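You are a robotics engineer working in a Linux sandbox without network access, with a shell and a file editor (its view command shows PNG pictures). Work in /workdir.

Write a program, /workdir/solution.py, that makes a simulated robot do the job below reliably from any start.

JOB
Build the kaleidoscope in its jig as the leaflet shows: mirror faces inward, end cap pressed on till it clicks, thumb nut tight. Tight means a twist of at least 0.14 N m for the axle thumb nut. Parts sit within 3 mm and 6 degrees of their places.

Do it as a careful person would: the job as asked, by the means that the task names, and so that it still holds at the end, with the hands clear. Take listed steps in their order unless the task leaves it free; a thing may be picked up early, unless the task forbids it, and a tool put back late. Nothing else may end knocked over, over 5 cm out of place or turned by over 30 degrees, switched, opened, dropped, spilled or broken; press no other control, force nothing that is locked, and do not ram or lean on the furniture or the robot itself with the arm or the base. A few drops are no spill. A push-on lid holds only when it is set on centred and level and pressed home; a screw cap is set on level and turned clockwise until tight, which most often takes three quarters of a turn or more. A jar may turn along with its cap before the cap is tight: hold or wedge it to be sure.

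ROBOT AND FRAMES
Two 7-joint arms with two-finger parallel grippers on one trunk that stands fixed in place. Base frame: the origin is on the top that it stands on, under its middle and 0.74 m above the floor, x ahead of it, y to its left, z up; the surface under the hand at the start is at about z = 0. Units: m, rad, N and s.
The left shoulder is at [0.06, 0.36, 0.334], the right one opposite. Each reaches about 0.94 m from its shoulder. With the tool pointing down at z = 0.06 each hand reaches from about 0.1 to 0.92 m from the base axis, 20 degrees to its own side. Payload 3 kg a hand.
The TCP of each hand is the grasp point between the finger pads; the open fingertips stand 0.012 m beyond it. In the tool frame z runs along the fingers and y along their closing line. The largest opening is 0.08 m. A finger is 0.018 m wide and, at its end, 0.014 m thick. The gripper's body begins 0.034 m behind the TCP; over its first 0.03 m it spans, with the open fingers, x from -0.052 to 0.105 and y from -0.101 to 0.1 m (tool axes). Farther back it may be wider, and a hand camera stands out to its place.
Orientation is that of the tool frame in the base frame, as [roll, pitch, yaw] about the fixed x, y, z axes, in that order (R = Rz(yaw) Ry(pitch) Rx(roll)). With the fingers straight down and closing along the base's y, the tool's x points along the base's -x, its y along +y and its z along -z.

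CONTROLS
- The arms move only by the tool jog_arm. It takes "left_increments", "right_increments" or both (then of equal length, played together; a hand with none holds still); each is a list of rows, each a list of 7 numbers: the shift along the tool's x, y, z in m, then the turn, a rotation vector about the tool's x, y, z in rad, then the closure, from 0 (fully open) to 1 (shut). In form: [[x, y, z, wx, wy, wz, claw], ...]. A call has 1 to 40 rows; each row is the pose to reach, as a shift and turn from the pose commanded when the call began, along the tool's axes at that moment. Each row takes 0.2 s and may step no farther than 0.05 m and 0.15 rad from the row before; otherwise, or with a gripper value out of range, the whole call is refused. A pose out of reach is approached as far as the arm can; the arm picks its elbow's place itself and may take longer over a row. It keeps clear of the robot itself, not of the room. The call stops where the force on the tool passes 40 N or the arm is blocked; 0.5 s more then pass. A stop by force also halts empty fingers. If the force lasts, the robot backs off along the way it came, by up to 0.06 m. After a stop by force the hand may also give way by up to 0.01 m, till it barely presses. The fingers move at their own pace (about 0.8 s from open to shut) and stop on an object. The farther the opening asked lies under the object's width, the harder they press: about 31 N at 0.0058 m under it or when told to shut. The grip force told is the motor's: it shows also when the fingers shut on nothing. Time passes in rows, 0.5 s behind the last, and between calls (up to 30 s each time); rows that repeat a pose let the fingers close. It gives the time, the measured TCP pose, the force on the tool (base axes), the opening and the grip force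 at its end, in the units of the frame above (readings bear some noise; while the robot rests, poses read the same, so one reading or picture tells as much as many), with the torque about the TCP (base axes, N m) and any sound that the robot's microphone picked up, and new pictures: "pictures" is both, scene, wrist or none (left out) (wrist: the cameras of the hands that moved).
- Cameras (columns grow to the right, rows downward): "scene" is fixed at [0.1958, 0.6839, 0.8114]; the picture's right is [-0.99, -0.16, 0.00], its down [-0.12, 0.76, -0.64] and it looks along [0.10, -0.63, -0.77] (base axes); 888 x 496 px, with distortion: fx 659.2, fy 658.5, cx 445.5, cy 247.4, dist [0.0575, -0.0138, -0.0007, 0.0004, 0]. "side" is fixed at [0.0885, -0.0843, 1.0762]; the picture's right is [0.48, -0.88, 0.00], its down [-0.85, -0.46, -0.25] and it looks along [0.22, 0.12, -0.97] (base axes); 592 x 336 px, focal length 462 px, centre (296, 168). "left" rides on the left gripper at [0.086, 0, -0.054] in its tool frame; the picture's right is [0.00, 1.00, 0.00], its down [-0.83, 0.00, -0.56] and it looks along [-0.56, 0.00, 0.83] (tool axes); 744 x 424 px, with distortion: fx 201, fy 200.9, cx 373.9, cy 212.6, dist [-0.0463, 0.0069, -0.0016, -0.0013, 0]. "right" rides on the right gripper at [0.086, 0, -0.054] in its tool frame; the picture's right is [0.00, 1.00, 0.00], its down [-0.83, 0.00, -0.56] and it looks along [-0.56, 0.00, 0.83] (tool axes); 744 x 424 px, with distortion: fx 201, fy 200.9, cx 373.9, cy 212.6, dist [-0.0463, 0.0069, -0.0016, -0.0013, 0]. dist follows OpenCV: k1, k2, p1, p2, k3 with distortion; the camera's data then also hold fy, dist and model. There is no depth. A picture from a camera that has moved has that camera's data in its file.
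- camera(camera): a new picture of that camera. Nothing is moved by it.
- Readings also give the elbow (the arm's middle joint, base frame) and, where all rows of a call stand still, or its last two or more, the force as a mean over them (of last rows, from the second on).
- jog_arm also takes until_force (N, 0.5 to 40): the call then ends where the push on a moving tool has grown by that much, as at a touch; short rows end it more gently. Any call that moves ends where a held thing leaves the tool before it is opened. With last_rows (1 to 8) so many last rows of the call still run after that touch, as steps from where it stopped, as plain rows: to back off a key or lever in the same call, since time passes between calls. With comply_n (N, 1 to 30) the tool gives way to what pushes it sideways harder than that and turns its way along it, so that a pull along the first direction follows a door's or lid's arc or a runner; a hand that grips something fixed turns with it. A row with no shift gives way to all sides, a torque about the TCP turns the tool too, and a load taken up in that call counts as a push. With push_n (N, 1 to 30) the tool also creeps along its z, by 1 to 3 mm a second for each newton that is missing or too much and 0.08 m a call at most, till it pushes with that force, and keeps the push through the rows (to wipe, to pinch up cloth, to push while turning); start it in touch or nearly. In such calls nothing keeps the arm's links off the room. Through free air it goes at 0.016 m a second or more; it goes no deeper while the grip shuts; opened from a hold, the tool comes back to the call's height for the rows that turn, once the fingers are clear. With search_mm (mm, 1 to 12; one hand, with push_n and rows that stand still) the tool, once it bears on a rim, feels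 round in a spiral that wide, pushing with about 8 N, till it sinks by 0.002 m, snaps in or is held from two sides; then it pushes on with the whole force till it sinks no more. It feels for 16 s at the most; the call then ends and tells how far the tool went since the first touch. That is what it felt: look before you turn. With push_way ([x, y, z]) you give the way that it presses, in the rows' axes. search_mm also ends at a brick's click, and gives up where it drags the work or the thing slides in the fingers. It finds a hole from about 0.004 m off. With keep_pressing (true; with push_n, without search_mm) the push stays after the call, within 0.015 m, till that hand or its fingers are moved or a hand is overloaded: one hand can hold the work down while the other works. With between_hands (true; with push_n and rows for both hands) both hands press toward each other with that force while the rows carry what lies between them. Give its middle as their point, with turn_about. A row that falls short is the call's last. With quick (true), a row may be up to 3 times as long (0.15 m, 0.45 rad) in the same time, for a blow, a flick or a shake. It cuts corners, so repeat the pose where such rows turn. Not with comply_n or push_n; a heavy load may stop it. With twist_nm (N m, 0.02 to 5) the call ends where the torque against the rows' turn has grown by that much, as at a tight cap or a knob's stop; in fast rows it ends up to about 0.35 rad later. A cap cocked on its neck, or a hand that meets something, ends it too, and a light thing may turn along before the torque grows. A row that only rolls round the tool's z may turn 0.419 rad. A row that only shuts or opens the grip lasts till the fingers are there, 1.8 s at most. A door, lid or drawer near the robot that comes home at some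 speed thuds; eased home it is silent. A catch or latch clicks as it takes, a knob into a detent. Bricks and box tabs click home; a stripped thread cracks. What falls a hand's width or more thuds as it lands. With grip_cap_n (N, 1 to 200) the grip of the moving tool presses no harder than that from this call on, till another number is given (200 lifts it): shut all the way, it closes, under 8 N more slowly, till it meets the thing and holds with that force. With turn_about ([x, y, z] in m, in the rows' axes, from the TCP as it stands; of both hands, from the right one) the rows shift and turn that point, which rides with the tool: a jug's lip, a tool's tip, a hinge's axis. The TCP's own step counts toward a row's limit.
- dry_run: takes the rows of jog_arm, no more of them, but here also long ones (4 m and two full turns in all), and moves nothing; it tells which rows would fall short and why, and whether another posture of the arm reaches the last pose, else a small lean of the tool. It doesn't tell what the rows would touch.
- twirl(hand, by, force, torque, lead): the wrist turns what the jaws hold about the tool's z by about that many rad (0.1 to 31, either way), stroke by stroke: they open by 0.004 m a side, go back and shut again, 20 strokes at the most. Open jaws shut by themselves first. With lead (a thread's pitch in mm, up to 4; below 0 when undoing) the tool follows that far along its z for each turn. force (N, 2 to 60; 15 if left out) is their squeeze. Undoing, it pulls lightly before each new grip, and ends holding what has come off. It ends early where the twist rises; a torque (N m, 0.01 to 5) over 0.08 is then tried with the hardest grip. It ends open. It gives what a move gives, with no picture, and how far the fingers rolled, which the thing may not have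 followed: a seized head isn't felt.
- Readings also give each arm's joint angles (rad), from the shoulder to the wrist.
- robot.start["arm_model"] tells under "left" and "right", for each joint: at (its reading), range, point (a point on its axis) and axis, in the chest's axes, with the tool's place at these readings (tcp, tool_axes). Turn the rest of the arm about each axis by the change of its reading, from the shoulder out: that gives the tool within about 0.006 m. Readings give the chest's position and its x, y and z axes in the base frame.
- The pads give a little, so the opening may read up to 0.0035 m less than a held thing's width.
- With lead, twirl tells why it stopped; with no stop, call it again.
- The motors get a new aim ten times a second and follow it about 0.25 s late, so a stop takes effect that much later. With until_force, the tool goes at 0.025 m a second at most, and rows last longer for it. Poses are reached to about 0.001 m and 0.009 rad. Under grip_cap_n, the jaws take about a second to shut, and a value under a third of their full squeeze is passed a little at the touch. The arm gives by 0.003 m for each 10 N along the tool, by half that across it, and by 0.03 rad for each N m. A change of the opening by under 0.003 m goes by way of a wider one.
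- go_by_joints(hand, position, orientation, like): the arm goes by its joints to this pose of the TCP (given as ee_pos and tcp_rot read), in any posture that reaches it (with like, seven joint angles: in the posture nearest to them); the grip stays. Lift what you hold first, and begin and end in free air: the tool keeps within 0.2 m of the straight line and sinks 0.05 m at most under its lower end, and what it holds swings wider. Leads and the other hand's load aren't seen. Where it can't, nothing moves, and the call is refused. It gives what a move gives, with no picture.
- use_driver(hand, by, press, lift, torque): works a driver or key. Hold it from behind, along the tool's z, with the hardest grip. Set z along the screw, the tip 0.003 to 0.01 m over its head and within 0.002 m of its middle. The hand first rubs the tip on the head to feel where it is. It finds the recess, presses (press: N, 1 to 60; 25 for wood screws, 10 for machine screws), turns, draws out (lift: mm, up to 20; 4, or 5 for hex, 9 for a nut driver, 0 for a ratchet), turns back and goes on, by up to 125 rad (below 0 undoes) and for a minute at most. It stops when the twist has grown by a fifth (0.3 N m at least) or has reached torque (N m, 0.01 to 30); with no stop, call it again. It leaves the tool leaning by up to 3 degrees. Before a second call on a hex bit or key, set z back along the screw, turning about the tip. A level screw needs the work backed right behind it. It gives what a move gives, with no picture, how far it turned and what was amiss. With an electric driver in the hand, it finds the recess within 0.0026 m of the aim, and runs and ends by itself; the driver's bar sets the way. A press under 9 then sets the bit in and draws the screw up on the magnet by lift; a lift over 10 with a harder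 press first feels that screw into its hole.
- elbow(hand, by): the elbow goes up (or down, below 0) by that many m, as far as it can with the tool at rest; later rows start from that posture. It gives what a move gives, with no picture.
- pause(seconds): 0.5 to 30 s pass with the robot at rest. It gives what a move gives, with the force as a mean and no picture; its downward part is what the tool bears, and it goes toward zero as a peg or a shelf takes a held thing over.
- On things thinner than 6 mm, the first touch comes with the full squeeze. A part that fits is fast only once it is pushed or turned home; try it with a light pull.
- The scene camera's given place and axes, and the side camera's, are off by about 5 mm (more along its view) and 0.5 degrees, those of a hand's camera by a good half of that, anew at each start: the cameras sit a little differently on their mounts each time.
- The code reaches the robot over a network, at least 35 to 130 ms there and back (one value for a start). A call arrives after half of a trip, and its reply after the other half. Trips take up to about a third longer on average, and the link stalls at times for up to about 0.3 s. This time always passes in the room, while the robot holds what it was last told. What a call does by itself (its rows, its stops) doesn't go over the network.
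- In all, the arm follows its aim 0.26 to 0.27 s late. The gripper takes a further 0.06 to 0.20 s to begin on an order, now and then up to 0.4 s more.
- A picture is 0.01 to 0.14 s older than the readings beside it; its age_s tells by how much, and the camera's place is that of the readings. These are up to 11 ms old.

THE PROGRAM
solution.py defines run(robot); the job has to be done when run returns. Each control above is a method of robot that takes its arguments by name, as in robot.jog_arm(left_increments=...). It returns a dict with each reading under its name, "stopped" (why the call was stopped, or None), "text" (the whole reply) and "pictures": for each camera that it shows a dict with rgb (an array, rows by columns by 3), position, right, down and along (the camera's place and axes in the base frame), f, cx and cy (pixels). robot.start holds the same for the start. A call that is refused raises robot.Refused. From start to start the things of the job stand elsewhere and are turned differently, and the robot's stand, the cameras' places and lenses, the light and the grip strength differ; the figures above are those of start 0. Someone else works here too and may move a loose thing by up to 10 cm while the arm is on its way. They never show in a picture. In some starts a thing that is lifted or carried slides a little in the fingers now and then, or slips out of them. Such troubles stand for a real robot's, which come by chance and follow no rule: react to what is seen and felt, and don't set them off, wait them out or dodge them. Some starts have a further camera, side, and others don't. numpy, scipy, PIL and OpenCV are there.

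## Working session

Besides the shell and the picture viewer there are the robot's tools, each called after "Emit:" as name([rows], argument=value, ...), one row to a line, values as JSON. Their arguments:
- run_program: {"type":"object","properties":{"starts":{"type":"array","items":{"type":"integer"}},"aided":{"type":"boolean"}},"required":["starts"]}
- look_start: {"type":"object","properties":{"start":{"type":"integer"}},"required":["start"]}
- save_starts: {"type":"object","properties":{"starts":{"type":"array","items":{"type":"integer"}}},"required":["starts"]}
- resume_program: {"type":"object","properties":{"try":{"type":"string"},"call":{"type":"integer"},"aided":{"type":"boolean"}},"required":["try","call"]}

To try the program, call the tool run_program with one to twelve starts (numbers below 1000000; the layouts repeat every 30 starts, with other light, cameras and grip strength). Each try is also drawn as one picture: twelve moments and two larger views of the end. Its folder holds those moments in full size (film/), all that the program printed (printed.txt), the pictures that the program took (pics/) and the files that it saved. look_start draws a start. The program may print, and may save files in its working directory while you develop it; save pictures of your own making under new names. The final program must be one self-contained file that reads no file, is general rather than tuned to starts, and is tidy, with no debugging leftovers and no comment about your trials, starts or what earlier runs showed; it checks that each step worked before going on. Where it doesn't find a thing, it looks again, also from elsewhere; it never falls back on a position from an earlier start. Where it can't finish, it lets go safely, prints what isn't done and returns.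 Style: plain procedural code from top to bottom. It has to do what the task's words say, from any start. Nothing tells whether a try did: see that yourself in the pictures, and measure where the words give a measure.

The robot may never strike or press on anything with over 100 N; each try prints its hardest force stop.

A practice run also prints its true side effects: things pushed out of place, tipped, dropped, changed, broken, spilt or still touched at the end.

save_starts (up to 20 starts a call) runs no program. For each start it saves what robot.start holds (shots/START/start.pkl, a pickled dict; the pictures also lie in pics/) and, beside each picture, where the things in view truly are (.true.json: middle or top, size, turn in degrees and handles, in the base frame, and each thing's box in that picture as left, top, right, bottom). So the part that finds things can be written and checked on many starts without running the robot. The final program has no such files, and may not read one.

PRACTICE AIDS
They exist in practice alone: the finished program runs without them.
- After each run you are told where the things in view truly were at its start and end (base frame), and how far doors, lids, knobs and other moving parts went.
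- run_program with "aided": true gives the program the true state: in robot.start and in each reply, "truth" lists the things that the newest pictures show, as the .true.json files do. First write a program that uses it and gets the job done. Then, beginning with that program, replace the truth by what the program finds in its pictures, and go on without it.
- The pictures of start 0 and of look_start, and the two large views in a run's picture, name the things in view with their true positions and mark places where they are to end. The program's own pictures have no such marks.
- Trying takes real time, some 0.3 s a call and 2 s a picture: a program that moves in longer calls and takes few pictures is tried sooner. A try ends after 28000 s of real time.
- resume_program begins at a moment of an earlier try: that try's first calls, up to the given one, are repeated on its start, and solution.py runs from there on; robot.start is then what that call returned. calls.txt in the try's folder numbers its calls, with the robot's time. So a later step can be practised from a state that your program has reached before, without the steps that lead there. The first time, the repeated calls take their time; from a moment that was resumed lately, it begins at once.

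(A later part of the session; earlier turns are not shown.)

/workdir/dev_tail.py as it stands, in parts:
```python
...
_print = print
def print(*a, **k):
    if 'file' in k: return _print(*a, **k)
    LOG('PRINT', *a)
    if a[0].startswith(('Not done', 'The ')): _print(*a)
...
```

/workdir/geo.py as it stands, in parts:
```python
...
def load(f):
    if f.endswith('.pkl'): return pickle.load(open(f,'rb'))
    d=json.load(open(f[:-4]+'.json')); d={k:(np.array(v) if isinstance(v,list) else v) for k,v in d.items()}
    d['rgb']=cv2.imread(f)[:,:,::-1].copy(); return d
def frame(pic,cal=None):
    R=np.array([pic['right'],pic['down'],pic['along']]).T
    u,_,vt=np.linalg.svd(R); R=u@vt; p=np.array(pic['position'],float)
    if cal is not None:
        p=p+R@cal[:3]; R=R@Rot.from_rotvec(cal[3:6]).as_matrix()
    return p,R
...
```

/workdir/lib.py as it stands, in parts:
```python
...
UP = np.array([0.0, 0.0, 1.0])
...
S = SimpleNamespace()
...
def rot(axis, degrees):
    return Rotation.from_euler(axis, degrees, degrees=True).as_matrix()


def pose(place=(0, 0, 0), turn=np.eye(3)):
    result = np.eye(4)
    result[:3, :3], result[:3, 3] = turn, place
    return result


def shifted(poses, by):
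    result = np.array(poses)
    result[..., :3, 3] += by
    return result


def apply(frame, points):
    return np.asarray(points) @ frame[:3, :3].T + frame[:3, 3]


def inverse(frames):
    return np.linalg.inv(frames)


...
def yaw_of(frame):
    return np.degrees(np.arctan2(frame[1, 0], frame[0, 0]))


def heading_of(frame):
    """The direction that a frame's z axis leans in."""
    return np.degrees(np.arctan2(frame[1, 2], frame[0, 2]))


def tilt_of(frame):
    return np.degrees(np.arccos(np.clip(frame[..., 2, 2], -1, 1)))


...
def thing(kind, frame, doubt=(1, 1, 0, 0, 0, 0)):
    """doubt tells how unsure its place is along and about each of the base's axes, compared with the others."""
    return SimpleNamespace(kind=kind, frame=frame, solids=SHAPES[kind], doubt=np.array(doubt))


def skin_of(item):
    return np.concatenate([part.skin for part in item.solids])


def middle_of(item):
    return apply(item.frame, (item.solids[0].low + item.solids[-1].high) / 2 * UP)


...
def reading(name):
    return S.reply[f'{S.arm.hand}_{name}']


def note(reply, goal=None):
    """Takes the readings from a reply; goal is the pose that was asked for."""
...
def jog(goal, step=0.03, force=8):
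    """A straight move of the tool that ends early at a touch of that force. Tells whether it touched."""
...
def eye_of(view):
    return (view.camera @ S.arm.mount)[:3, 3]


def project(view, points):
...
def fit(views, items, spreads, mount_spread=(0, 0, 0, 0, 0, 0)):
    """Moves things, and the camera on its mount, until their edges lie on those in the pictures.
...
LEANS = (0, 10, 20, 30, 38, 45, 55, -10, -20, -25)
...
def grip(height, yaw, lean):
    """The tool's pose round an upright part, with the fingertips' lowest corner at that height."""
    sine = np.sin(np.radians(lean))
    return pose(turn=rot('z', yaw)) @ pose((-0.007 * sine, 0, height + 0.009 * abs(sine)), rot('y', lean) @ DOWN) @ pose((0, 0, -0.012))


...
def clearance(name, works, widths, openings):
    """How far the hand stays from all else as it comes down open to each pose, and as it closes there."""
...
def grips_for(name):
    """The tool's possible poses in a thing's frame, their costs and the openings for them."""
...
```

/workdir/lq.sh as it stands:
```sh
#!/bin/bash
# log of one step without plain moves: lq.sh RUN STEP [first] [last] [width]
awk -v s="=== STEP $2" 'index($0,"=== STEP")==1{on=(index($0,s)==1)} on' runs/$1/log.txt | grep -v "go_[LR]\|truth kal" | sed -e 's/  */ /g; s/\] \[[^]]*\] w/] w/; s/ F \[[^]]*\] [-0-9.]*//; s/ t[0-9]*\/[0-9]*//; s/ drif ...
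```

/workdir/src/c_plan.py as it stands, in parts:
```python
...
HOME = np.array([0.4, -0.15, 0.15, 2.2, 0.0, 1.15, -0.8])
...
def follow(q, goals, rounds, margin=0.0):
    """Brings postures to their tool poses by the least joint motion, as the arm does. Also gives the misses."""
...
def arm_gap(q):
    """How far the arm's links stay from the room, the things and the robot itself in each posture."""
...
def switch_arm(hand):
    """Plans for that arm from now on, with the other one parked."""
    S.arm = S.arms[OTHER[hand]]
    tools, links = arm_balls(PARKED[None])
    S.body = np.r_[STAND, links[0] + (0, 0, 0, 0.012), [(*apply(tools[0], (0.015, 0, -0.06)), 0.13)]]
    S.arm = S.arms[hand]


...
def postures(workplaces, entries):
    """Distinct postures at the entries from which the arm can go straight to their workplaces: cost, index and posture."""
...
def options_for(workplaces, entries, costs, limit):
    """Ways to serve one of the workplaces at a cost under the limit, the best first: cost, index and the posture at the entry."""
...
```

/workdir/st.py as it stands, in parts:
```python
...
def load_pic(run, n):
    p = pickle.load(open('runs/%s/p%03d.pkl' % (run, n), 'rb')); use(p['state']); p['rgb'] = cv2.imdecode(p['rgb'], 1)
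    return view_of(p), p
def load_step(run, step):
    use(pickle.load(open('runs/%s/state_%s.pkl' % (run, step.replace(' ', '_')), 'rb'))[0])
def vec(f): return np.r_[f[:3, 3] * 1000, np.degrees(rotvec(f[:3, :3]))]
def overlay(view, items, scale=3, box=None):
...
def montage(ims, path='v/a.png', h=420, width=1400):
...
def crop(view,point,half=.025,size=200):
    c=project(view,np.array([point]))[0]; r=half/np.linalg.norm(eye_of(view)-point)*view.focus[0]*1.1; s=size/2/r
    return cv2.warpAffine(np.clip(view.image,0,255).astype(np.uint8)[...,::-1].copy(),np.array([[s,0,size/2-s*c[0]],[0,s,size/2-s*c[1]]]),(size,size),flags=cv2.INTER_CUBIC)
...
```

Emit:
run_program(starts=[3,15,33,45], aided=true)

```text
start 3: the program ran to its end; ended at 199 s after 129 calls; force stops 0; side effects: none; picture: runs/044_start3/film.png
truly, at the start (base frame, m): mirror strip middle [0.349, 0.0, 0.077], turned -90.0 degrees; mirror strip middle [0.349, 0.065, 0.077], turned -90.0 degrees; mirror strip middle [0.349, 0.13, 0.077], turned -90.0 degrees; red colour wheel middle [0.29, -0.325, 0.019], turned 88.0 degrees; green colour wheel middle [0.258, -0.043, 0.019], turned -96.0 degrees; black spacer middle [0.191, -0.334, 0.005], turned 74.0 degrees; brass end cap middle [0.507, -0.166, 0.024], turned 43.0 degrees; axle thumb nut middle [0.484, -0.252, 0.019], turned 160.0 degrees; kaleidoscope leaflet middle [0.673, -0.111, 0.133], turned -87.0 degrees; kaleidoscope barrel middle [0.367, -0.13, 0.106], turned -90.0 degrees; kaleidoscope work board middle [0.37, -0.13, 0.021], turned -90.0 degrees
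truly, at the end (base frame, m): mirror strip middle [0.349, 0.0, 0.077], turned -90.0 degrees; mirror strip middle [0.349, 0.065, 0.077], turned -90.0 degrees; mirror strip middle [0.349, 0.13, 0.077], turned -90.0 degrees; red colour wheel middle [0.29, -0.325, 0.019], turned 88.0 degrees; green colour wheel middle [0.258, -0.043, 0.019], turned -96.0 degrees; black spacer middle [0.47, 0.029, 0.017], turned 99.0 degrees; brass end cap middle [0.507, -0.166, 0.024], turned 43.0 degrees; axle thumb nut middle [0.484, -0.252, 0.019], turned 160.0 degrees
fetched spacer 178.3
The kaleidoscope is built.

start 15: the program crashed; ended at 176 s after 109 calls; force stops 0; side effects: none; picture: runs/044_start15/film.png
truly, at the start (base frame, m): mirror strip middle [0.299, 0.0, 0.077], turned -90.0 degrees; mirror strip middle [0.299, 0.065, 0.077], turned -90.0 degrees; mirror strip middle [0.299, 0.13, 0.077], turned -90.0 degrees; red colour wheel middle [0.243, -0.402, 0.019], turned -112.0 degrees; green colour wheel middle [0.199, -0.161, 0.019], turned -13.0 degrees; black spacer middle [0.175, -0.071, 0.017], turned -168.0 degrees; brass end cap middle [0.424, -0.085, 0.024], turned 65.0 degrees; axle thumb nut middle [0.141, -0.435, 0.012], turned -90.0 degrees; kaleidoscope barrel middle [0.317, -0.13, 0.106], turned -90.0 degrees; kaleidoscope leaflet middle [0.618, -0.055, 0.133], turned -95.0 degrees; kaleidoscope work board middle [0.32, -0.13, 0.021], turned -90.0 degrees
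truly, at the end (base frame, m): mirror strip middle [0.299, 0.0, 0.077], turned -90.0 degrees; mirror strip middle [0.299, 0.065, 0.077], turned -90.0 degrees; mirror strip middle [0.299, 0.13, 0.077], turned -90.0 degrees; red colour wheel middle [0.243, -0.402, 0.019], turned -112.0 degrees; green colour wheel middle [0.199, -0.161, 0.019], turned -13.0 degrees; black spacer middle [0.175, -0.071, 0.017], turned -168.0 degrees; brass end cap middle [0.424, -0.085, 0.024], turned 65.0 degrees; axle thumb nut middle [0.142, -0.448, 0.012], turned -92.0 degrees; kaleidoscope barrel middle [0.317, -0.13, 0.106], turned -90.0 degrees; kaleidoscope work board middle [0.32, -0.13, 0.021], turned -90.0 degrees
Traceback (most recent call last):
  File "solution.py", line 1754, in run
    _run(Proxy(robot))
    ~~~~^^^^^^^^^^^^^^
  File "solution.py", line 1664, in run
    if not attempt(name, step):
           ~~~~~~~^^^^^^^^^^^^
  File "solution.py", line 1740, in attempt
    return _attempt(name, step)
  File "solution.py", line 1642, in attempt
    if succeeds(name, step, name) or (name in S.seated and name != 'nut'):
       ~~~~~~~~^^^^^^^^^^^^^^^^^^
  File "solution.py", line 1630, in succeeds
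    action(*arguments)
    ~~~~~~^^^^^^^^^^^^
  File "<string>", line 4, in _fetch_step
  File "solution.py", line 1418, in fetch
    pick(name)
    ~~~~^^^^^^
  File "solution.py", line 1729, in g
    LOG('>', f.__name__, *[x if isinstance(x, str) else round(x, 3) for x in a if isinstance(x, (str, float))]); return f(*a, **k)
                                                                                                                        ~^^^^^^^^^
  File "solution.py", line 1326, in pick
    draw_out(name)
    ~~~~~~~~^^^^^^
  File "solution.py", line 1729, in g
    LOG('>', f.__name__, *[x if isinstance(x, str) else round(x, 3) for x in a if isinstance(x, (str, float))]); return f(*a, **k)
                                                                                                                        ~^^^^^^^^^
  File "solution.py", line 1306, in draw_out
    reach_for(name, touches_for, 0.004)
    ~~~~~~~~~^^^^^^^^^^^^^^^^^^^^^^^^^^
  File "solution.py", line 1270, in reach_for
    look_closely(name, first)
    ~~~~~~~~~~~~^^^^^^^^^^^^^
  File "solution.py", line 1080, in look_closely
    other_quality, other = best_pose(name, [pose(middle_of(item), rot('z', heading_of(item.frame)))], views, 2)
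                           ~~~~~~~~~^^^^^^^^^^^^^^^^^^^^^^^^^^^^^^^^^^^^^^^^^^^^^^^^^^^^^^^^^^^^^^^^^^^^^^^^^^^
  File "solution.py", line 1722, in g
    if f.__name__ == 'best_pose' and not q: LOG('    best_pose %.2f tilt %.0f' % (r[0], tilt_of(r[1].frame)))
                                                                                                ^^^^^^^^^^
AttributeError: 'NoneType' object has no attribute 'frame'

start 33: the program ran to its end; ended at 199 s after 124 calls; force stops 0; side effects: none; picture: runs/044_start33/film.png
truly, at the start (base frame, m): mirror strip middle [0.349, 0.0, 0.077], turned -90.0 degrees; mirror strip middle [0.349, 0.065, 0.077], turned -90.0 degrees; mirror strip middle [0.349, 0.13, 0.077], turned -90.0 degrees; red colour wheel middle [0.29, -0.325, 0.019], turned 88.0 degrees; green colour wheel middle [0.258, -0.043, 0.019], turned -96.0 degrees; black spacer middle [0.191, -0.334, 0.005], turned 74.0 degrees; brass end cap middle [0.507, -0.166, 0.024], turned 43.0 degrees; axle thumb nut middle [0.484, -0.252, 0.019], turned 160.0 degrees; kaleidoscope leaflet middle [0.673, -0.111, 0.133], turned -87.0 degrees; kaleidoscope barrel middle [0.367, -0.13, 0.106], turned -90.0 degrees
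truly, at the end (base frame, m): mirror strip middle [0.349, 0.0, 0.077], turned -90.0 degrees; mirror strip middle [0.349, 0.065, 0.077], turned -90.0 degrees; mirror strip middle [0.349, 0.13, 0.077], turned -90.0 degrees; red colour wheel middle [0.29, -0.325, 0.019], turned 88.0 degrees; green colour wheel middle [0.258, -0.043, 0.019], turned -96.0 degrees; black spacer middle [0.452, 0.03, 0.017], turned 106.0 degrees; brass end cap middle [0.507, -0.166, 0.024], turned 43.0 degrees; axle thumb nut middle [0.484, -0.252, 0.019], turned 160.0 degrees
fetched spacer 176.8
The kaleidoscope is built.

start 45: the program ran to its end; ended at 213 s after 125 calls; force stops 0; side effects: none; picture: runs/044_start45/film.png
truly, at the start (base frame, m): mirror strip middle [0.299, 0.0, 0.077], turned -90.0 degrees; mirror strip middle [0.299, 0.065, 0.077], turned -90.0 degrees; mirror strip middle [0.299, 0.13, 0.077], turned -90.0 degrees; red colour wheel middle [0.243, -0.402, 0.019], turned -112.0 degrees; green colour wheel middle [0.199, -0.161, 0.019], turned -13.0 degrees; black spacer middle [0.175, -0.071, 0.017], turned -168.0 degrees; brass end cap middle [0.424, -0.084, 0.024], turned 65.0 degrees; axle thumb nut middle [0.141, -0.435, 0.012], turned -90.0 degrees; kaleidoscope leaflet middle [0.618, -0.054, 0.133], turned -95.0 degrees; kaleidoscope barrel middle [0.317, -0.13, 0.106], turned -90.0 degrees
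truly, at the end (base frame, m): mirror strip middle [0.299, 0.0, 0.077], turned -90.0 degrees; mirror strip middle [0.299, 0.065, 0.077], turned -90.0 degrees; mirror strip middle [0.299, 0.13, 0.077], turned -90.0 degrees; red colour wheel middle [0.243, -0.402, 0.019], turned -112.0 degrees; green colour wheel middle [0.199, -0.161, 0.019], turned -13.0 degrees; black spacer middle [0.175, -0.071, 0.017], turned -168.0 degrees; brass end cap middle [0.424, -0.084, 0.024], turned 65.0 degrees; axle thumb nut middle [0.141, -0.431, 0.013], turned -90.0 degrees
Not done: fetch
```

```bash
cd /workdir; ./lq.sh 044_start3 fetch 1 60 170; echo; ./lq.sh 044_start15 fetch 1 110 170
```

```text
=== STEP fetch after call 21
> pick spacer
 effort spacer grips_for right inf
 effort spacer grips_for left inf
> draw_out spacer
 effort spacer touches_for right 6.51
 effort spacer touches_for left 4.89
> park
 26 PIC 7
 29 PIC 8
 33 PIC 9
 36 PIC 10
 39 PIC 11
 fit board 0.99 2020 moved [ 0. 0. 0. 0. 0. -0.] at [ 369.59 -130.35 0. ] mount [-0.79 -0.68 -2.57 0.02 -0.3 -0.01]
 fit board 0.94 2753 moved [ 0. 0. 0. 0. 0. -0.] at [ 369.59 -130.35 0. ] mount [-0.8 -0.92 -3.07 -0.01 -0.3 0. ]
 40 jogL [ 369.8 -130.6 266.4] w80.1 
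 44 PIC 12
 fit spacer 1.00 30 moved [0.35 0.52 0. 0. 0. 0. ] at [ 191.28 -334.39 0. ] 
 47 PIC 13
 fit spacer 0.96 59 moved [-0.21 0.03 0. 0. 0. 0. ] at [ 191.08 -334.36 0. ] 
 best_pose 0.93 tilt 0
 49 jogL [ 192.6 -287. 53.1] w80.1 u4 
 51 PIC 14
 fit spacer 0.97 29 moved [-0.09 -0.07 0. 0. 0. 0. ] at [ 190.99 -334.44 0. ] 
 52 jogL [ 192.6 -286.3 29.7] w80.1 u4 
 53 jogL [ 192.6 -286.7 24.5] w80.1 u2 STOP : touch
 54 jogL [ 174.7 -218.9 24.1] w80.1 {'push_n': 4, 'until_force': 12} 
DRAW [-18.12 67.61 0. ]
 55 jogL [ 173.8 -219.5 72.2] w80.1 u12 
 57 PIC 15
 find spacer True 0.95 3 (array([ 172.12, -275.25, 0. ]), 0)
PRINT fetch: the spacer had to be drawn out first
> get_clear
 58 jogL [ 173.9 -219.5 72.1] w80.1 
> pick spacer
 effort spacer grips_for left 5.41
 effort spacer grips_for right 7.55
 59 jogL [ 173.9 -219.5 72.1] w25.8 
 63 PIC 16
 fit spacer 1.00 44 moved [0.14 0.55 0. 0. 0. 0. ] at [ 172.26 -274.7 0. ] 
 fit spacer 1.00 44 moved [-0.04 -0.02 0. 0. 0. 0. ] at [ 172.22 -274.73 0. ] 
 best_pose 0.96 tilt 0
 64 jogL [ 174.4 -273.1 44.4] w25.8 u4 
 66 PIC 17
 fit spacer 1.00 53 moved [-0.31 -0.22 0. 0. 0. 0. ] at [ 171.92 -274.94 0. ] 
 67 jogL [ 174.2 -272.9 15.9] w25.8 u4 
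 68 jogL [ 174.2 -272.9 15.9] w12.7 
 69 jogL [ 173.1 -274.6 75.2] w12.7 u10 
> put_down
 71 PIC 18
 fit spacer 1.00 30 moved [-0.83 -1. 0. 0. 0. 0. ] at [ 169.82 -277.56 59.3 ] 
 80 PIC 19
 81 jogL [470.7 34.2 28.1] w12.7 u2 STOP : touch
 82 jogL [470.8 34.2 28.1] w26.7 
 83 jogL [469.8 32.9 78.3] w26.7 u12 
 85 PIC 20
 find spacer True 0.96 8 (array([468.31, 31.86, 12. ]), 0)
> pick spacer
 effort spacer grips_for left 0.66
 86 jogL [469.8 32.9 78.3] w26.7 

=== STEP fetch after call 19
> pick nut
 effort nut grips_for right inf
 effort nut grips_for left inf
> draw_out nut
 effort nut touches_for right 6.37
 effort nut touches_for left inf
 20 jogR [ 315.1 -128.9 266.3] w79.9 
 26 PIC 7
 fit nut 0.40 70 moved [-1.01 0.31 -0.92 -2.06 0. 2.25] at [ 133.66 -441.46 4.39] 
 fit nut 0.42 70 moved [-0.01 0.05 -0.01 -0.18 0. 0.2 ] at [ 133.61 -441.45 4.39] 
 best_pose 0.61 tilt 90
PRINT fetch: the nut does not lie as it did
> get_clear
 27 jogR [ 115.3 -482.2 97.2] w79.9 
 28 jogR [ 115.4 -482.1 116.5] w79.9 u12 
> pick nut
 effort nut grips_for right inf
 effort nut grips_for left inf
> draw_out nut
 effort nut touches_for right 6.06
 effort nut touches_for left inf
 29 jogR [ 115.4 -482.2 116.4] w79.9 
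 35 PIC 8
 fit nut 0.81 75 moved [ 0. -0.11 -0.56 1.11 0. -0. ] at [ 149.19 -435.18 12.2 ] 
 fit nut 0.82 75 moved [ 0. -0.05 0.05 -0.16 0. 0. ] at [ 149.15 -435.13 12.2 ] 
 best_pose 0.74 tilt 90
 36 jogR [ 118.4 -477. 65.3] w79.9 u4 
 38 PIC 9
 fit nut 0.59 73 moved [ 0. 0.25 0.29 1.29 0. -0. ] at [ 148.85 -435.38 12.2 ] 
PRINT fetch: the nut does not lie as it did
> get_clear
 39 jogR [ 118.4 -477. 65.4] w79.9 
 40 jogR [ 118.7 -476.2 70.4] w79.9 u12 {'right hand out of reach, approached as far as the arm can': "row 1 (row 1: the arm would meet the robot's body; short by 0.003 m
PRINT fetch: the arm fell short in a straight move
> get_clear
 41 jogR [ 118.7 -476.2 70.3] w79.9 
 42 jogR [ 119. -476.5 100. ] w79.9 u12 
> pick nut
 effort nut grips_for right inf
 effort nut grips_for left inf
> draw_out nut
 effort nut touches_for right 6.14
 effort nut touches_for left inf
 43 jogR [ 119. -476.5 100. ] w79.9 
 50 PIC 10
 fit nut 0.70 79 moved [ 0. -0.19 1.68 -0.37 0. 0. ] at [ 147.18 -435.13 12.2 ] 
 fit nut 0.70 79 moved [ 0. -0.05 -0.12 -1.45 0. 0. ] at [ 147.3 -435.08 12.2 ] 
 best_pose 0.63 tilt 90
 51 jogR [ 181. -414.5 91.6] w79.9 u4 {'right hand out of reach, approached as far as the arm can': "row 2 (row 2: the arm would meet the robot's body; short by 0.003 m a
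PRINT fetch: the arm fell short in a straight move
> get_clear
 52 jogR [ 181. -414.6 91.7] w79.9 
 53 jogR [ 180.8 -414.9 112.3] w79.9 u12 
> pick nut
 effort nut grips_for right inf
 effort nut grips_for left inf
> draw_out nut
 effort nut touches_for right 6.19
 effort nut touches_for left inf
 54 jogR [ 180.8 -415. 112.3] w79.9 
 61 PIC 11
 fit nut 0.67 79 moved [ 0. -0.08 0.18 -2.46 0. 0. ] at [ 147.12 -435. 12.2 ] 
 fit nut 0.66 79 moved [ 0. -0.02 0.02 1.43 0. -0. ] at [ 147.11 -434.98 12.2 ] 
 best_pose 0.61 tilt 90
 62 jogR [ 179.8 -414.6 72.1] w79.9 u4 {'right hand out of reach, approached as far as the arm can': "row 7 (row 7: the arm would meet the robot's body; short by 0.005 m 
 64 PIC 12
 fit nut 0.66 81 moved [ 0. 0.11 -0.16 -0.4 0. 0. ] at [ 147.27 -435.09 12.2 ] 
 65 jogR [ 179.5 -414.1 55.9] w79.9 u4 {'right hand out of reach, approached as far as the arm can': "row 4 (row 4: the arm would meet the robot's body; short by 0.005 m 
PRINT fetch: the arm fell short in a straight move
> get_clear
 66 jogR [ 179.4 -414.1 55.9] w79.9 
 67 jogR [ 180. -415.4 107.4] w79.9 u12 
> pick nut
 effort nut grips_for right inf
 effort nut grips_for left inf
> draw_out nut
 effort nut touches_for right 6.14
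 effort nut touches_for left inf
 68 jogR [ 180.1 -415.4 107.3] w79.9 
 75 PIC 13
 fit nut 0.67 79 moved [ 0. -0.14 0.19 1.24 0. -0. ] at [ 147.07 -434.95 12.2 ] 
 fit nut 0.66 79 moved [ 0. 0.12 -0.02 0.71 0. -0. ] at [ 147.1 -435.07 12.2 ] 
 best_pose 0.60 tilt 90
 76 jogR [ 181.1 -416.1 73. ] w79.9 u4 {'right hand out of reach, approached as far as the arm can': "row 7 (row 7: the arm would meet the robot's body; short by 0.006 m 
 78 PIC 14
 fit nut 0.70 81 moved [ 0. 0.06 -0.52 -1.25 0. 0. ] at [ 147.61 -435.14 12.2 ] 
 79 jogR [ 180.4 -416.9 48. ] w79.9 u4 
 80 jogR [ 180.4 -415.5 38.5] w79.9 u2 STOP : touch
 81 jogR [ 145.6 -476. 30.3] w79.9 {'push_n': 4, 'until_force': 12} 
DRAW [-35. -60.62 0. ]
 82 jogR [ 145.3 -476.9 80.2] w79.9 u12 
 84 PIC 15
 find nut True 0.71 5 (array([ 147.95, -438.91, 12.2 ]), 90)
PRINT fetch: the nut had to be drawn out first
> get_clear
 85 jogR [ 145.3 -476.9 80.1] w79.9 
> pick nut
 effort nut grips_for right inf
 effort nut grips_for left inf
> draw_out nut
 effort nut touches_for right 5.91
 effort nut touches_for left inf
 86 jogR [ 145.3 -476.9 80.1] w79.9 
 91 PIC 16
 fit nut 0.79 75 moved [-0. -0.01 -1.15 -1.06 0. 0. ] at [ 149.1 -438.92 12.2 ] 
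 fit nut 0.78 75 moved [ 0. -0.07 -0.05 0.16 0. -0. ] at [ 149.15 -438.85 12.2 ] 
 best_pose 0.70 tilt 90
 92 jogR [ 120.1 -481.8 65.5] w79.9 u4 
 94 PIC 17
```

```bash
cd /workdir && ./lq.sh 044_start15 fetch 110 160 170; python - <<'E'
from st import *
ims=[]
for n in (7,8,9,10,12,14,15,16):
    v,p=load_pic('044_start15',n)
    t=[t for t in p['truth'] if 'nut' in t['name']]
    c=np.array(t[0]['centre']) if t else np.array([.141,-.435,.012])
    ims.append(crop(v,c,.035,340)); print(n,t and (t[0]['centre'],t[0]['yaw'],t[0]['tilt']), eye_of(v))
montage(ims,h=340)
E
```

```text
 94 PIC 17
 fit nut 0.70 73 moved [ 0. 0.47 0.31 -0.91 0. 0. ] at [ 148.84 -439.32 12.2 ] 
 95 jogR [ 120. -482.9 42. ] w79.9 u4 
 96 jogR [ 119.7 -482.7 38.4] w79.9 u2 STOP : touch
 97 jogR [ 85.4 -543.3 30.1] w79.9 {'push_n': 4, 'until_force': 12} 
DRAW [-35. -60.62 0. ]
 98 jogR [ 85.6 -541.7 79.7] w79.9 u12 
 100 PIC 18
 find nut True 0.78 2 (array([ 146.2, -444.9, 0.1]), 0)
PRINT fetch: the nut had to be drawn out first
> get_clear
 101 jogR [ 85.6 -541.8 79.6] w79.9 
> pick nut
 effort nut grips_for right inf
 effort nut grips_for left inf
> draw_out nut
 effort nut touches_for right 5.92
 effort nut touches_for left inf
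 102 jogR [ 85.6 -541.8 79.6] w0.2 
 105 PIC 19
 fit nut 0.00 0 moved [0. 0. 0. 0. 0. 0.] at [ 146.2 -444.9 0.1] 
 108 PIC 20
 fit nut 0.00 0 moved [0. 0. 0. 0. 0. 0.] at [ 146.2 -444.9 0.1] 
7 ([0.141, -0.435, 0.012], -90.0, 90) [ 0.11 -0.48  0.2 ]
8 ([0.141, -0.435, 0.012], -90.0, 90) [ 0.11 -0.48  0.2 ]
9 ([0.141, -0.435, 0.012], -90.0, 90) [ 0.11 -0.48  0.16]
10 ([0.141, -0.435, 0.012], -90.0, 90) [ 0.18 -0.41  0.2 ]
12 ([0.141, -0.435, 0.012], -90.0, 90) [ 0.18 -0.41  0.17]
14 ([0.141, -0.435, 0.012], -90.0, 90) [ 0.18 -0.41  0.17]
15 ([0.141, -0.439, 0.013], -91.0, 90) [ 0.14 -0.47  0.18]
16 ([0.141, -0.439, 0.013], -91.0, 90) [ 0.11 -0.48  0.2 ]
```

View /workdir/v/a.png

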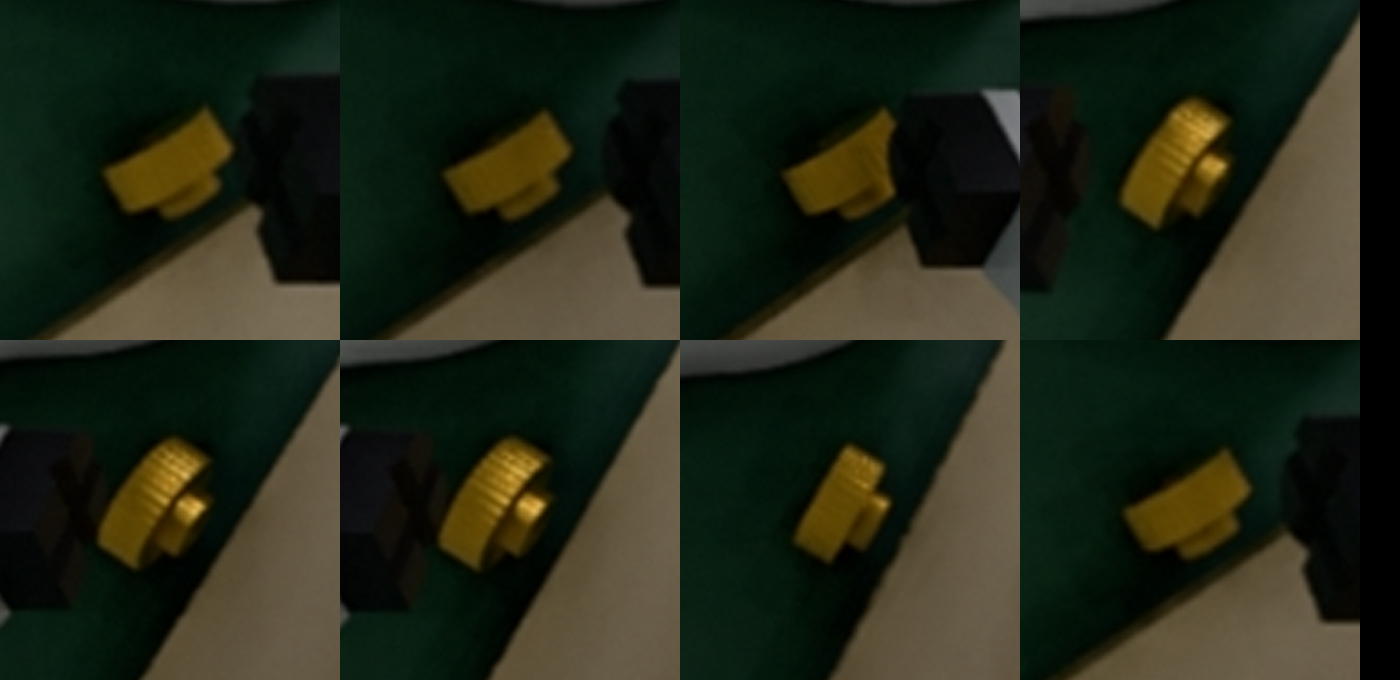

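```bash
cd /workdir && python - <<'E'
from st import *
ims=[]
for n in (8,9,12,14,16,18):
    v,p=load_pic('044_start15',n)
    t=[t for t in p['truth'] if 'nut' in t['name']][0]
    S.things.pop('nut',None)
    it=thing('nut',pose(t['centre'],rot('y',-90))@pose((0,0,-.007)),(1,1,1,0,0,3))
    r=fit([v],[it],[2*it.doubt]); print(n,r,middle_of(it)*1000,t['centre'],t['yaw'],t['tilt'],heading_of(it.frame))
    ims.append(overlay(v,[it],scale=8))
montage(ims,h=440)
E
```

```text
8 (np.float64(0.813277265238797), 74) [ 142.65 -433.78    8.03] [0.141, -0.435, 0.012] -90.0 90 179.8883388707163
9 (np.float64(0.7309583302418248), 71) [ 143.03 -433.86    4.83] [0.141, -0.435, 0.012] -90.0 90 179.4676024902704
12 (np.float64(0.6772202969267511), 83) [ 139.65 -435.87   10.05] [0.141, -0.435, 0.012] -90.0 90 -177.30275528131685
14 (np.float64(0.7102897103852527), 83) [ 140.11 -435.32   10.9 ] [0.141, -0.435, 0.012] -90.0 90 -179.33133701442657
16 (np.float64(0.8071158722217955), 74) [ 142.52 -437.83    8.33] [0.141, -0.439, 0.013] -91.0 90 179.79661318750206
18 (np.float64(0.7816545915244526), 27) [ 141.02 -448.65   12.07] [0.142, -0.448, 0.012] -92.0 90 173.35669410298337
```

View /workdir/v/a.png

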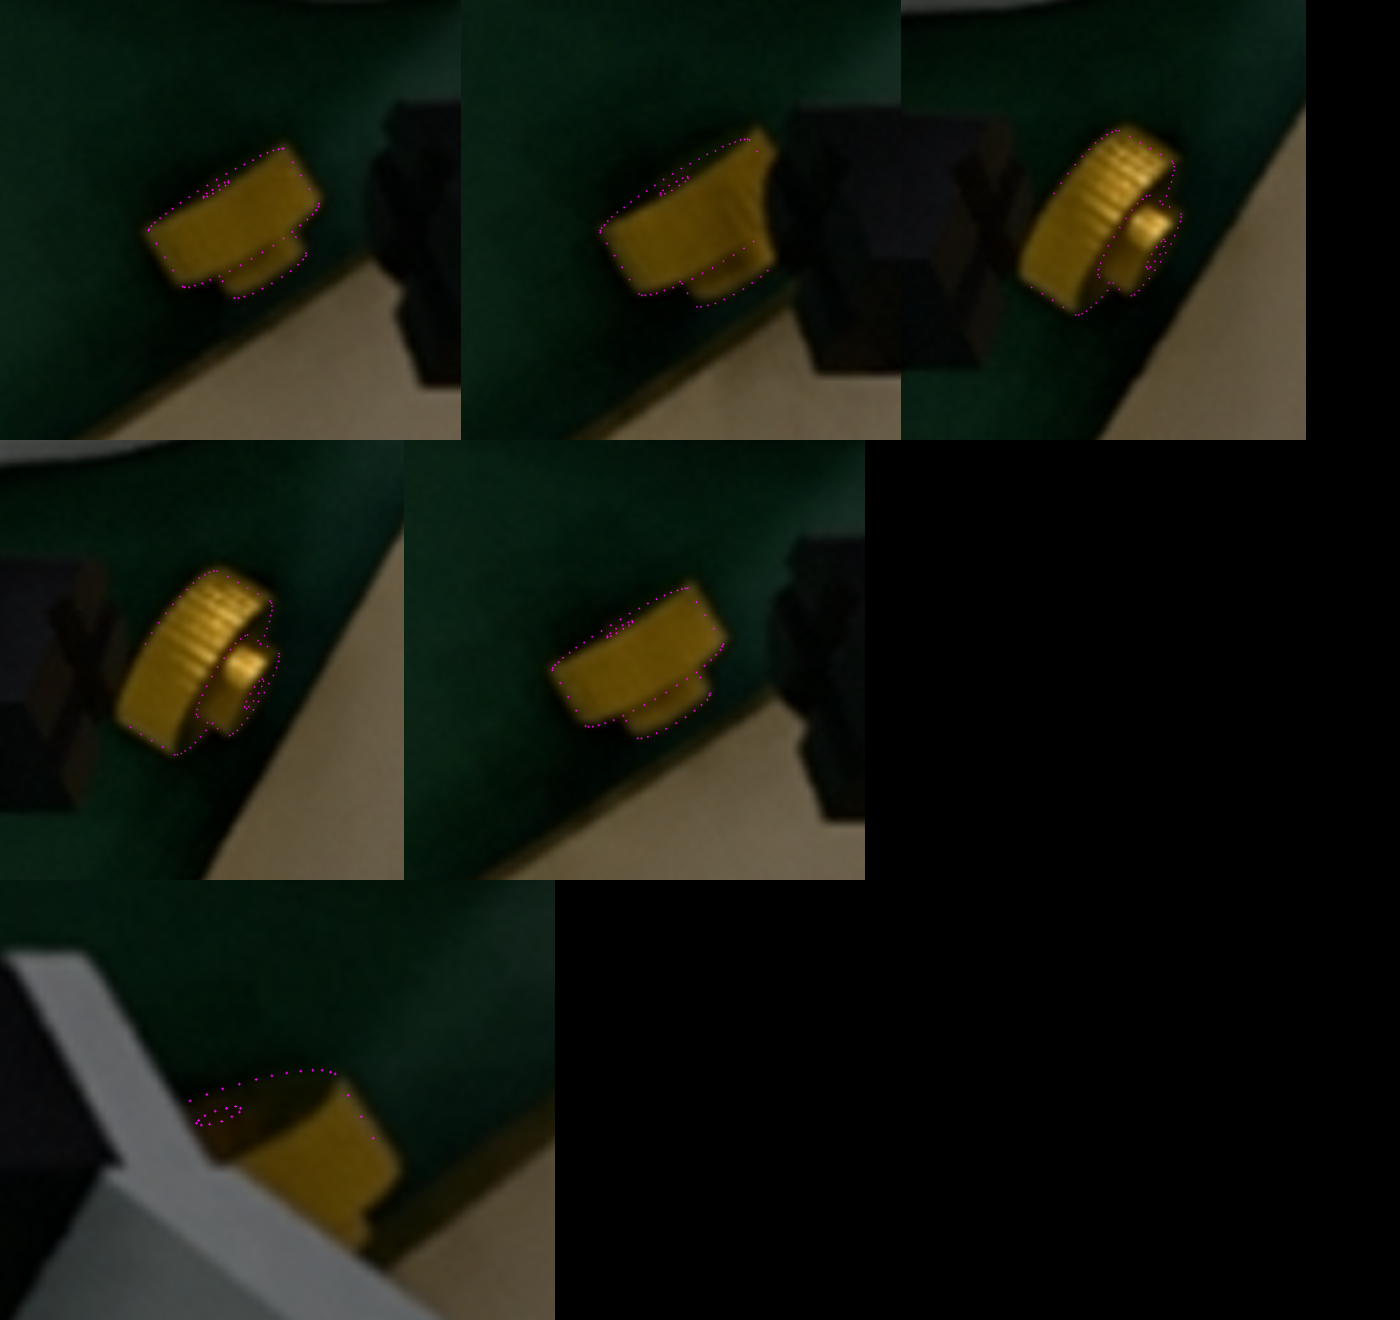

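```bash
cd /workdir && cat > q15.py <<'E'
import pickle,time,sys
from st import *
load_step('044_start15','fetch'); switch_arm('right'); S.q=HOME; S.width=.04; S.arm.refused=[]
for y in (-.435,-.445,-.455,-.465,-.475,-.49,-.51):
    S.things['nut']=it=thing('nut',pose((.141,y,.0122),rot('y',-90))@pose((0,0,-.007)))
    g,c,o=grips_for('nut'); w=it.frame@g
    op=options_for(w,shifted(w,.06*UP),c,np.inf)
    print(y,np.isfinite(c).sum(),[(round(a,1),round(180-tilt_of(w[i])),round(yaw_of(w[i])+180),round(o[i],3),round(arm_gap(follow(q[None],w[i],9)[0])[0],3)) for a,i,q in op[:4]],flush=True)
for dy in (0,.005,.009,.014,.02):
    it=S.things['nut']=thing('nut',pose((.141,-.435,.0122),rot('y',-90))@pose((0,0,-.007)))
    ch=list(product((0,.047,-.047),LEANS,range(0,360,15)))
    z=.0122+np.sqrt(max(.0122**2-dy**2,0))
    w=np.array([pose((.139,-.435+dy,z))@grip(0,yaw,lean)@pose((0,of,0)) for of,lean,yaw in ch]); o=np.array([.08*(c[0]!=0) for c in ch])
    gaps=clearance('nut',w,o,o); ok=np.flatnonzero(gaps>.003); res={}
    for k in range(0,len(ok),10):
        c=ok[k:k+10]
        for cost,i,q in postures(w[c],shifted(w[c],.06*UP)): res.setdefault(ch[c[i]],(round(cost,1),round(gaps[c[i]]*1000),round(1000*arm_gap(follow(q[None],w[c[i]],9)[0])[0])))
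    print(dy,res,flush=True)
E
python q15.py | sed 's/np.float64//g'
```

```text
-0.435 0 []
-0.445 0 []
-0.455 0 []
-0.465 1 [((14.7), 38, 350, (0.08), (0.034)), ((14.8), 38, 350, (0.08), (0.034))]
-0.475 2 [((14.5), 38, 350, (0.08), (0.034)), ((14.8), 38, 350, (0.08), (0.034))]
-0.49 14 [((12.6), 45, 240, (0.076), (0.019)), ((13.7), 45, 240, (0.076), (0.019)), ((14.1), 38, 350, (0.038), (0.034)), ((14.9), 45, 350, (0.08), (0.023))]
-0.51 50 [((11.7), 45, 240, (0.034), (0.009)), ((11.7), 45, 240, (0.034), (0.009)), ((11.7), 45, 240, (0.034), (0.009)), ((11.8), 45, 240, (0.034), (0.009))]
0 {(0.047, 55, 300): ((0.9), 4, 24), (-0.047, 55, 330): ((0.9), 4, 24), (-0.047, 55, 345): ((1.0), 3, 24), (-0.047, 55, 0): ((1.1), 3, 24), (0.047, 55, 270): ((1.3), 4, 24)}
0.005 {}
0.009 {}
0.014 {}
0.02 {}
```

```bash
cd /workdir && cat > q16.py <<'E'
import pickle,time,sys
from st import *
load_step('044_start15','fetch'); S.q=HOME; S.width=.04
it=S.things['nut']=thing('nut',pose((.141,-.435,.0122),rot('y',-90))@pose((0,0,-.007)))
skin=apply(it.frame,skin_of(it)); middle=middle_of(it)
for hand in ('right','left'):
  switch_arm(hand); S.arm.refused=[]
  for h in (.007,.012,.016):
    ch=list(product((0,.021,-.021),(-25,-10,0,10,20,30,38,45,50,55),range(0,360,10),(0,15,-15)))
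    w=np.array([pose((*middle[:2],h))@grip(0,yaw,lean)@pose(turn=rot('x',roll)) for of,lean,yaw,roll in ch])
    ac=(skin-middle)@w[:,:3,1].T; wd=np.ptp(ac,axis=0)
    of=np.array([c[0] for c in ch]); w=shifted(w,w[:,:3,1]*((ac.min(0)+ac.max(0))/2+of)[:,None]); o=np.minimum(wd+.008+2*np.abs(of),.08)
    gaps=clearance('nut',w,wd,o); ok=np.flatnonzero(gaps>.003); res={}
    for k in range(0,len(ok),10):
        c=ok[k:k+10]
        for cost,i,q in postures(w[c],shifted(w[c],.06*UP)): res.setdefault(ch[c[i]],(round(cost,1),round(gaps[c[i]]*1000),round(1000*arm_gap(follow(q[None],w[c[i]],9)[0])[0])))
    print(hand,h,len(ok),[ch[i] for i in ok[::max(1,len(ok)//8)]],'\n   ',res,flush=True)
E
python q16.py | sed 's/np.float64//g'
```

```text
right 0.007 0 [] 
    {}
right 0.012 0 [] 
    {}
right 0.016 0 [] 
    {}
left 0.007 0 [] 
    {}
left 0.012 0 [] 
    {}
left 0.016 0 [] 
    {}
```

```bash
cd /workdir && cat > x_roll.py <<'E'
def _run(robot):
    st = pickle.load(open('/workdir/runs/044_start15/p017.pkl', 'rb'))['state']; vars(S).update(st); S.robot = robot; note(robot.start)
    def tell(tag):
        r = robot.r.camera(camera='right'); t = [t for t in r['truth'] if 'nut' in t['name']]
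        if not t: r = robot.r.camera(camera='scene'); t = [t for t in r['truth'] if 'nut' in t['name']]
        _print(tag, (S.tool[:3, 3] * 1000).round(1), reading('ft_force'), t and (t[0]['centre'], t[0]['yaw'], t[0]['tilt']))
    tell('start')
    jog(shifted(S.aim, -0.01 * UP), step=0.002, force=2); tell('touch')
    jog(shifted(S.aim, -0.001 * UP), step=0.002, force=10); tell('press')
    for i in range(8):
        jog(shifted(S.aim, (0, -0.004, 0)), force=15); tell(i)
E
echo '{"exp":"x_roll.py"}' > dev.json
```

```text
(no output)
```

Emit:
resume_program(try="044_start15", call=95, aided=true)

```text
start 15: the program ran to its end; ended at 163 s after 21 calls; force stops 0; side effects: none; picture: runs/045_start15/film.png
truly, at the start (base frame, m): mirror strip middle [0.299, 0.0, 0.077], turned -90.0 degrees; mirror strip middle [0.299, 0.065, 0.077], turned -90.0 degrees; mirror strip middle [0.299, 0.13, 0.077], turned -90.0 degrees; red colour wheel middle [0.243, -0.402, 0.019], turned -112.0 degrees; green colour wheel middle [0.199, -0.161, 0.019], turned -13.0 degrees; black spacer middle [0.175, -0.071, 0.017], turned -168.0 degrees; brass end cap middle [0.424, -0.085, 0.024], turned 65.0 degrees; axle thumb nut middle [0.141, -0.435, 0.012], turned -90.0 degrees; kaleidoscope barrel middle [0.317, -0.13, 0.106], turned -90.0 degrees; kaleidoscope leaflet middle [0.618, -0.055, 0.133], turned -95.0 degrees; kaleidoscope work board middle [0.32, -0.13, 0.021], turned -90.0 degrees
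truly, at the end (base frame, m): mirror strip middle [0.299, 0.0, 0.077], turned -90.0 degrees; mirror strip middle [0.299, 0.065, 0.077], turned -90.0 degrees; mirror strip middle [0.299, 0.13, 0.077], turned -90.0 degrees; red colour wheel middle [0.243, -0.402, 0.019], turned -112.0 degrees; green colour wheel middle [0.199, -0.161, 0.019], turned -13.0 degrees; black spacer middle [0.175, -0.071, 0.017], turned -168.0 degrees; brass end cap middle [0.424, -0.085, 0.024], turned 65.0 degrees; axle thumb nut middle [0.141, -0.439, 0.013], turned -90.0 degrees; kaleidoscope barrel middle [0.317, -0.13, 0.106], turned -90.0 degrees; kaleidoscope work board middle [0.32, -0.13, 0.021], turned -90.0 degrees
start [ 119.8 -482.9   42. ] [0.3, 0.1, -0.9] ([0.141, -0.439, 0.013], -91.0, 90)
touch [ 119.7 -482.5   38.4] [0.6, 0.6, 1.1] ([0.141, -0.441, 0.012], -91.0, 90)
press [ 119.9 -482.6   38.1] [-0.3, 0.7, 3.2] ([0.141, -0.441, 0.012], -91.0, 90)
0 [ 120.  -486.6   38.5] [0.1, 0.2, 5.8] ([0.141, -0.443, 0.012], -91.0, 90)
1 [ 119.6 -491.2   38.6] [-0.3, 0.3, 5.2] ([0.141, -0.445, 0.012], -91.0, 90)
2 [ 119.8 -494.9   38.5] [-0.1, -1.0, 0.9] ([0.141, -0.448, 0.012], -91.0, 90)
3 [ 120.  -498.5   38.5] [0.7, 0.1, 5.7] ([0.141, -0.449, 0.012], -91.0, 90)
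4 [ 119.6 -502.6   38.4] [-0.6, -0.5, 8.5] ([0.141, -0.451, 0.012], -91.0, 90)
5 [ 120.1 -506.9   38.1] [-0.4, -2.3, 5.3] ([0.141, -0.454, 0.012], -94.0, 89)
6 [ 120.  -510.5   37.8] [0.3, -1.1, 3.2] ([0.141, -0.455, 0.012], -98.0, 89)
7 [ 120.2 -514.    37.8] [0.0, 0.4, 0.5] ([0.141, -0.439, 0.013], -90.0, 90)
```

```bash
cd /workdir && python - <<'E'
from st import *
ims=[]
for n in (19,20):
    v,p=load_pic('044_start15',n); it=S.things['nut']
    print(vec(S.tool), eye_of(v), project(v,it.frame[None,:3,3]), inverse(S.tool)@it.frame[:,3], vec(it.frame))
    ims.append(overlay(v,[it],scale=1,box=(0,0,744,424)))
montage(ims,h=390)
E
```

```text
[ 148.3  -448.8    88.7   -64.15 -111.59  -33.54] [ 0.15 -0.45  0.19] [[373.81 286.74]] [-0.07 -0.    0.05  1.  ] [ 146.2 -444.9    0.1    0.     0.     0. ]
[ 150.   -446.     88.8   -21.74 -123.55  -11.29] [ 0.15 -0.45  0.19] [[373.52 287.22]] [-0.07 -0.    0.05  1.  ] [ 146.2 -444.9    0.1    0.     0.     0. ]
```

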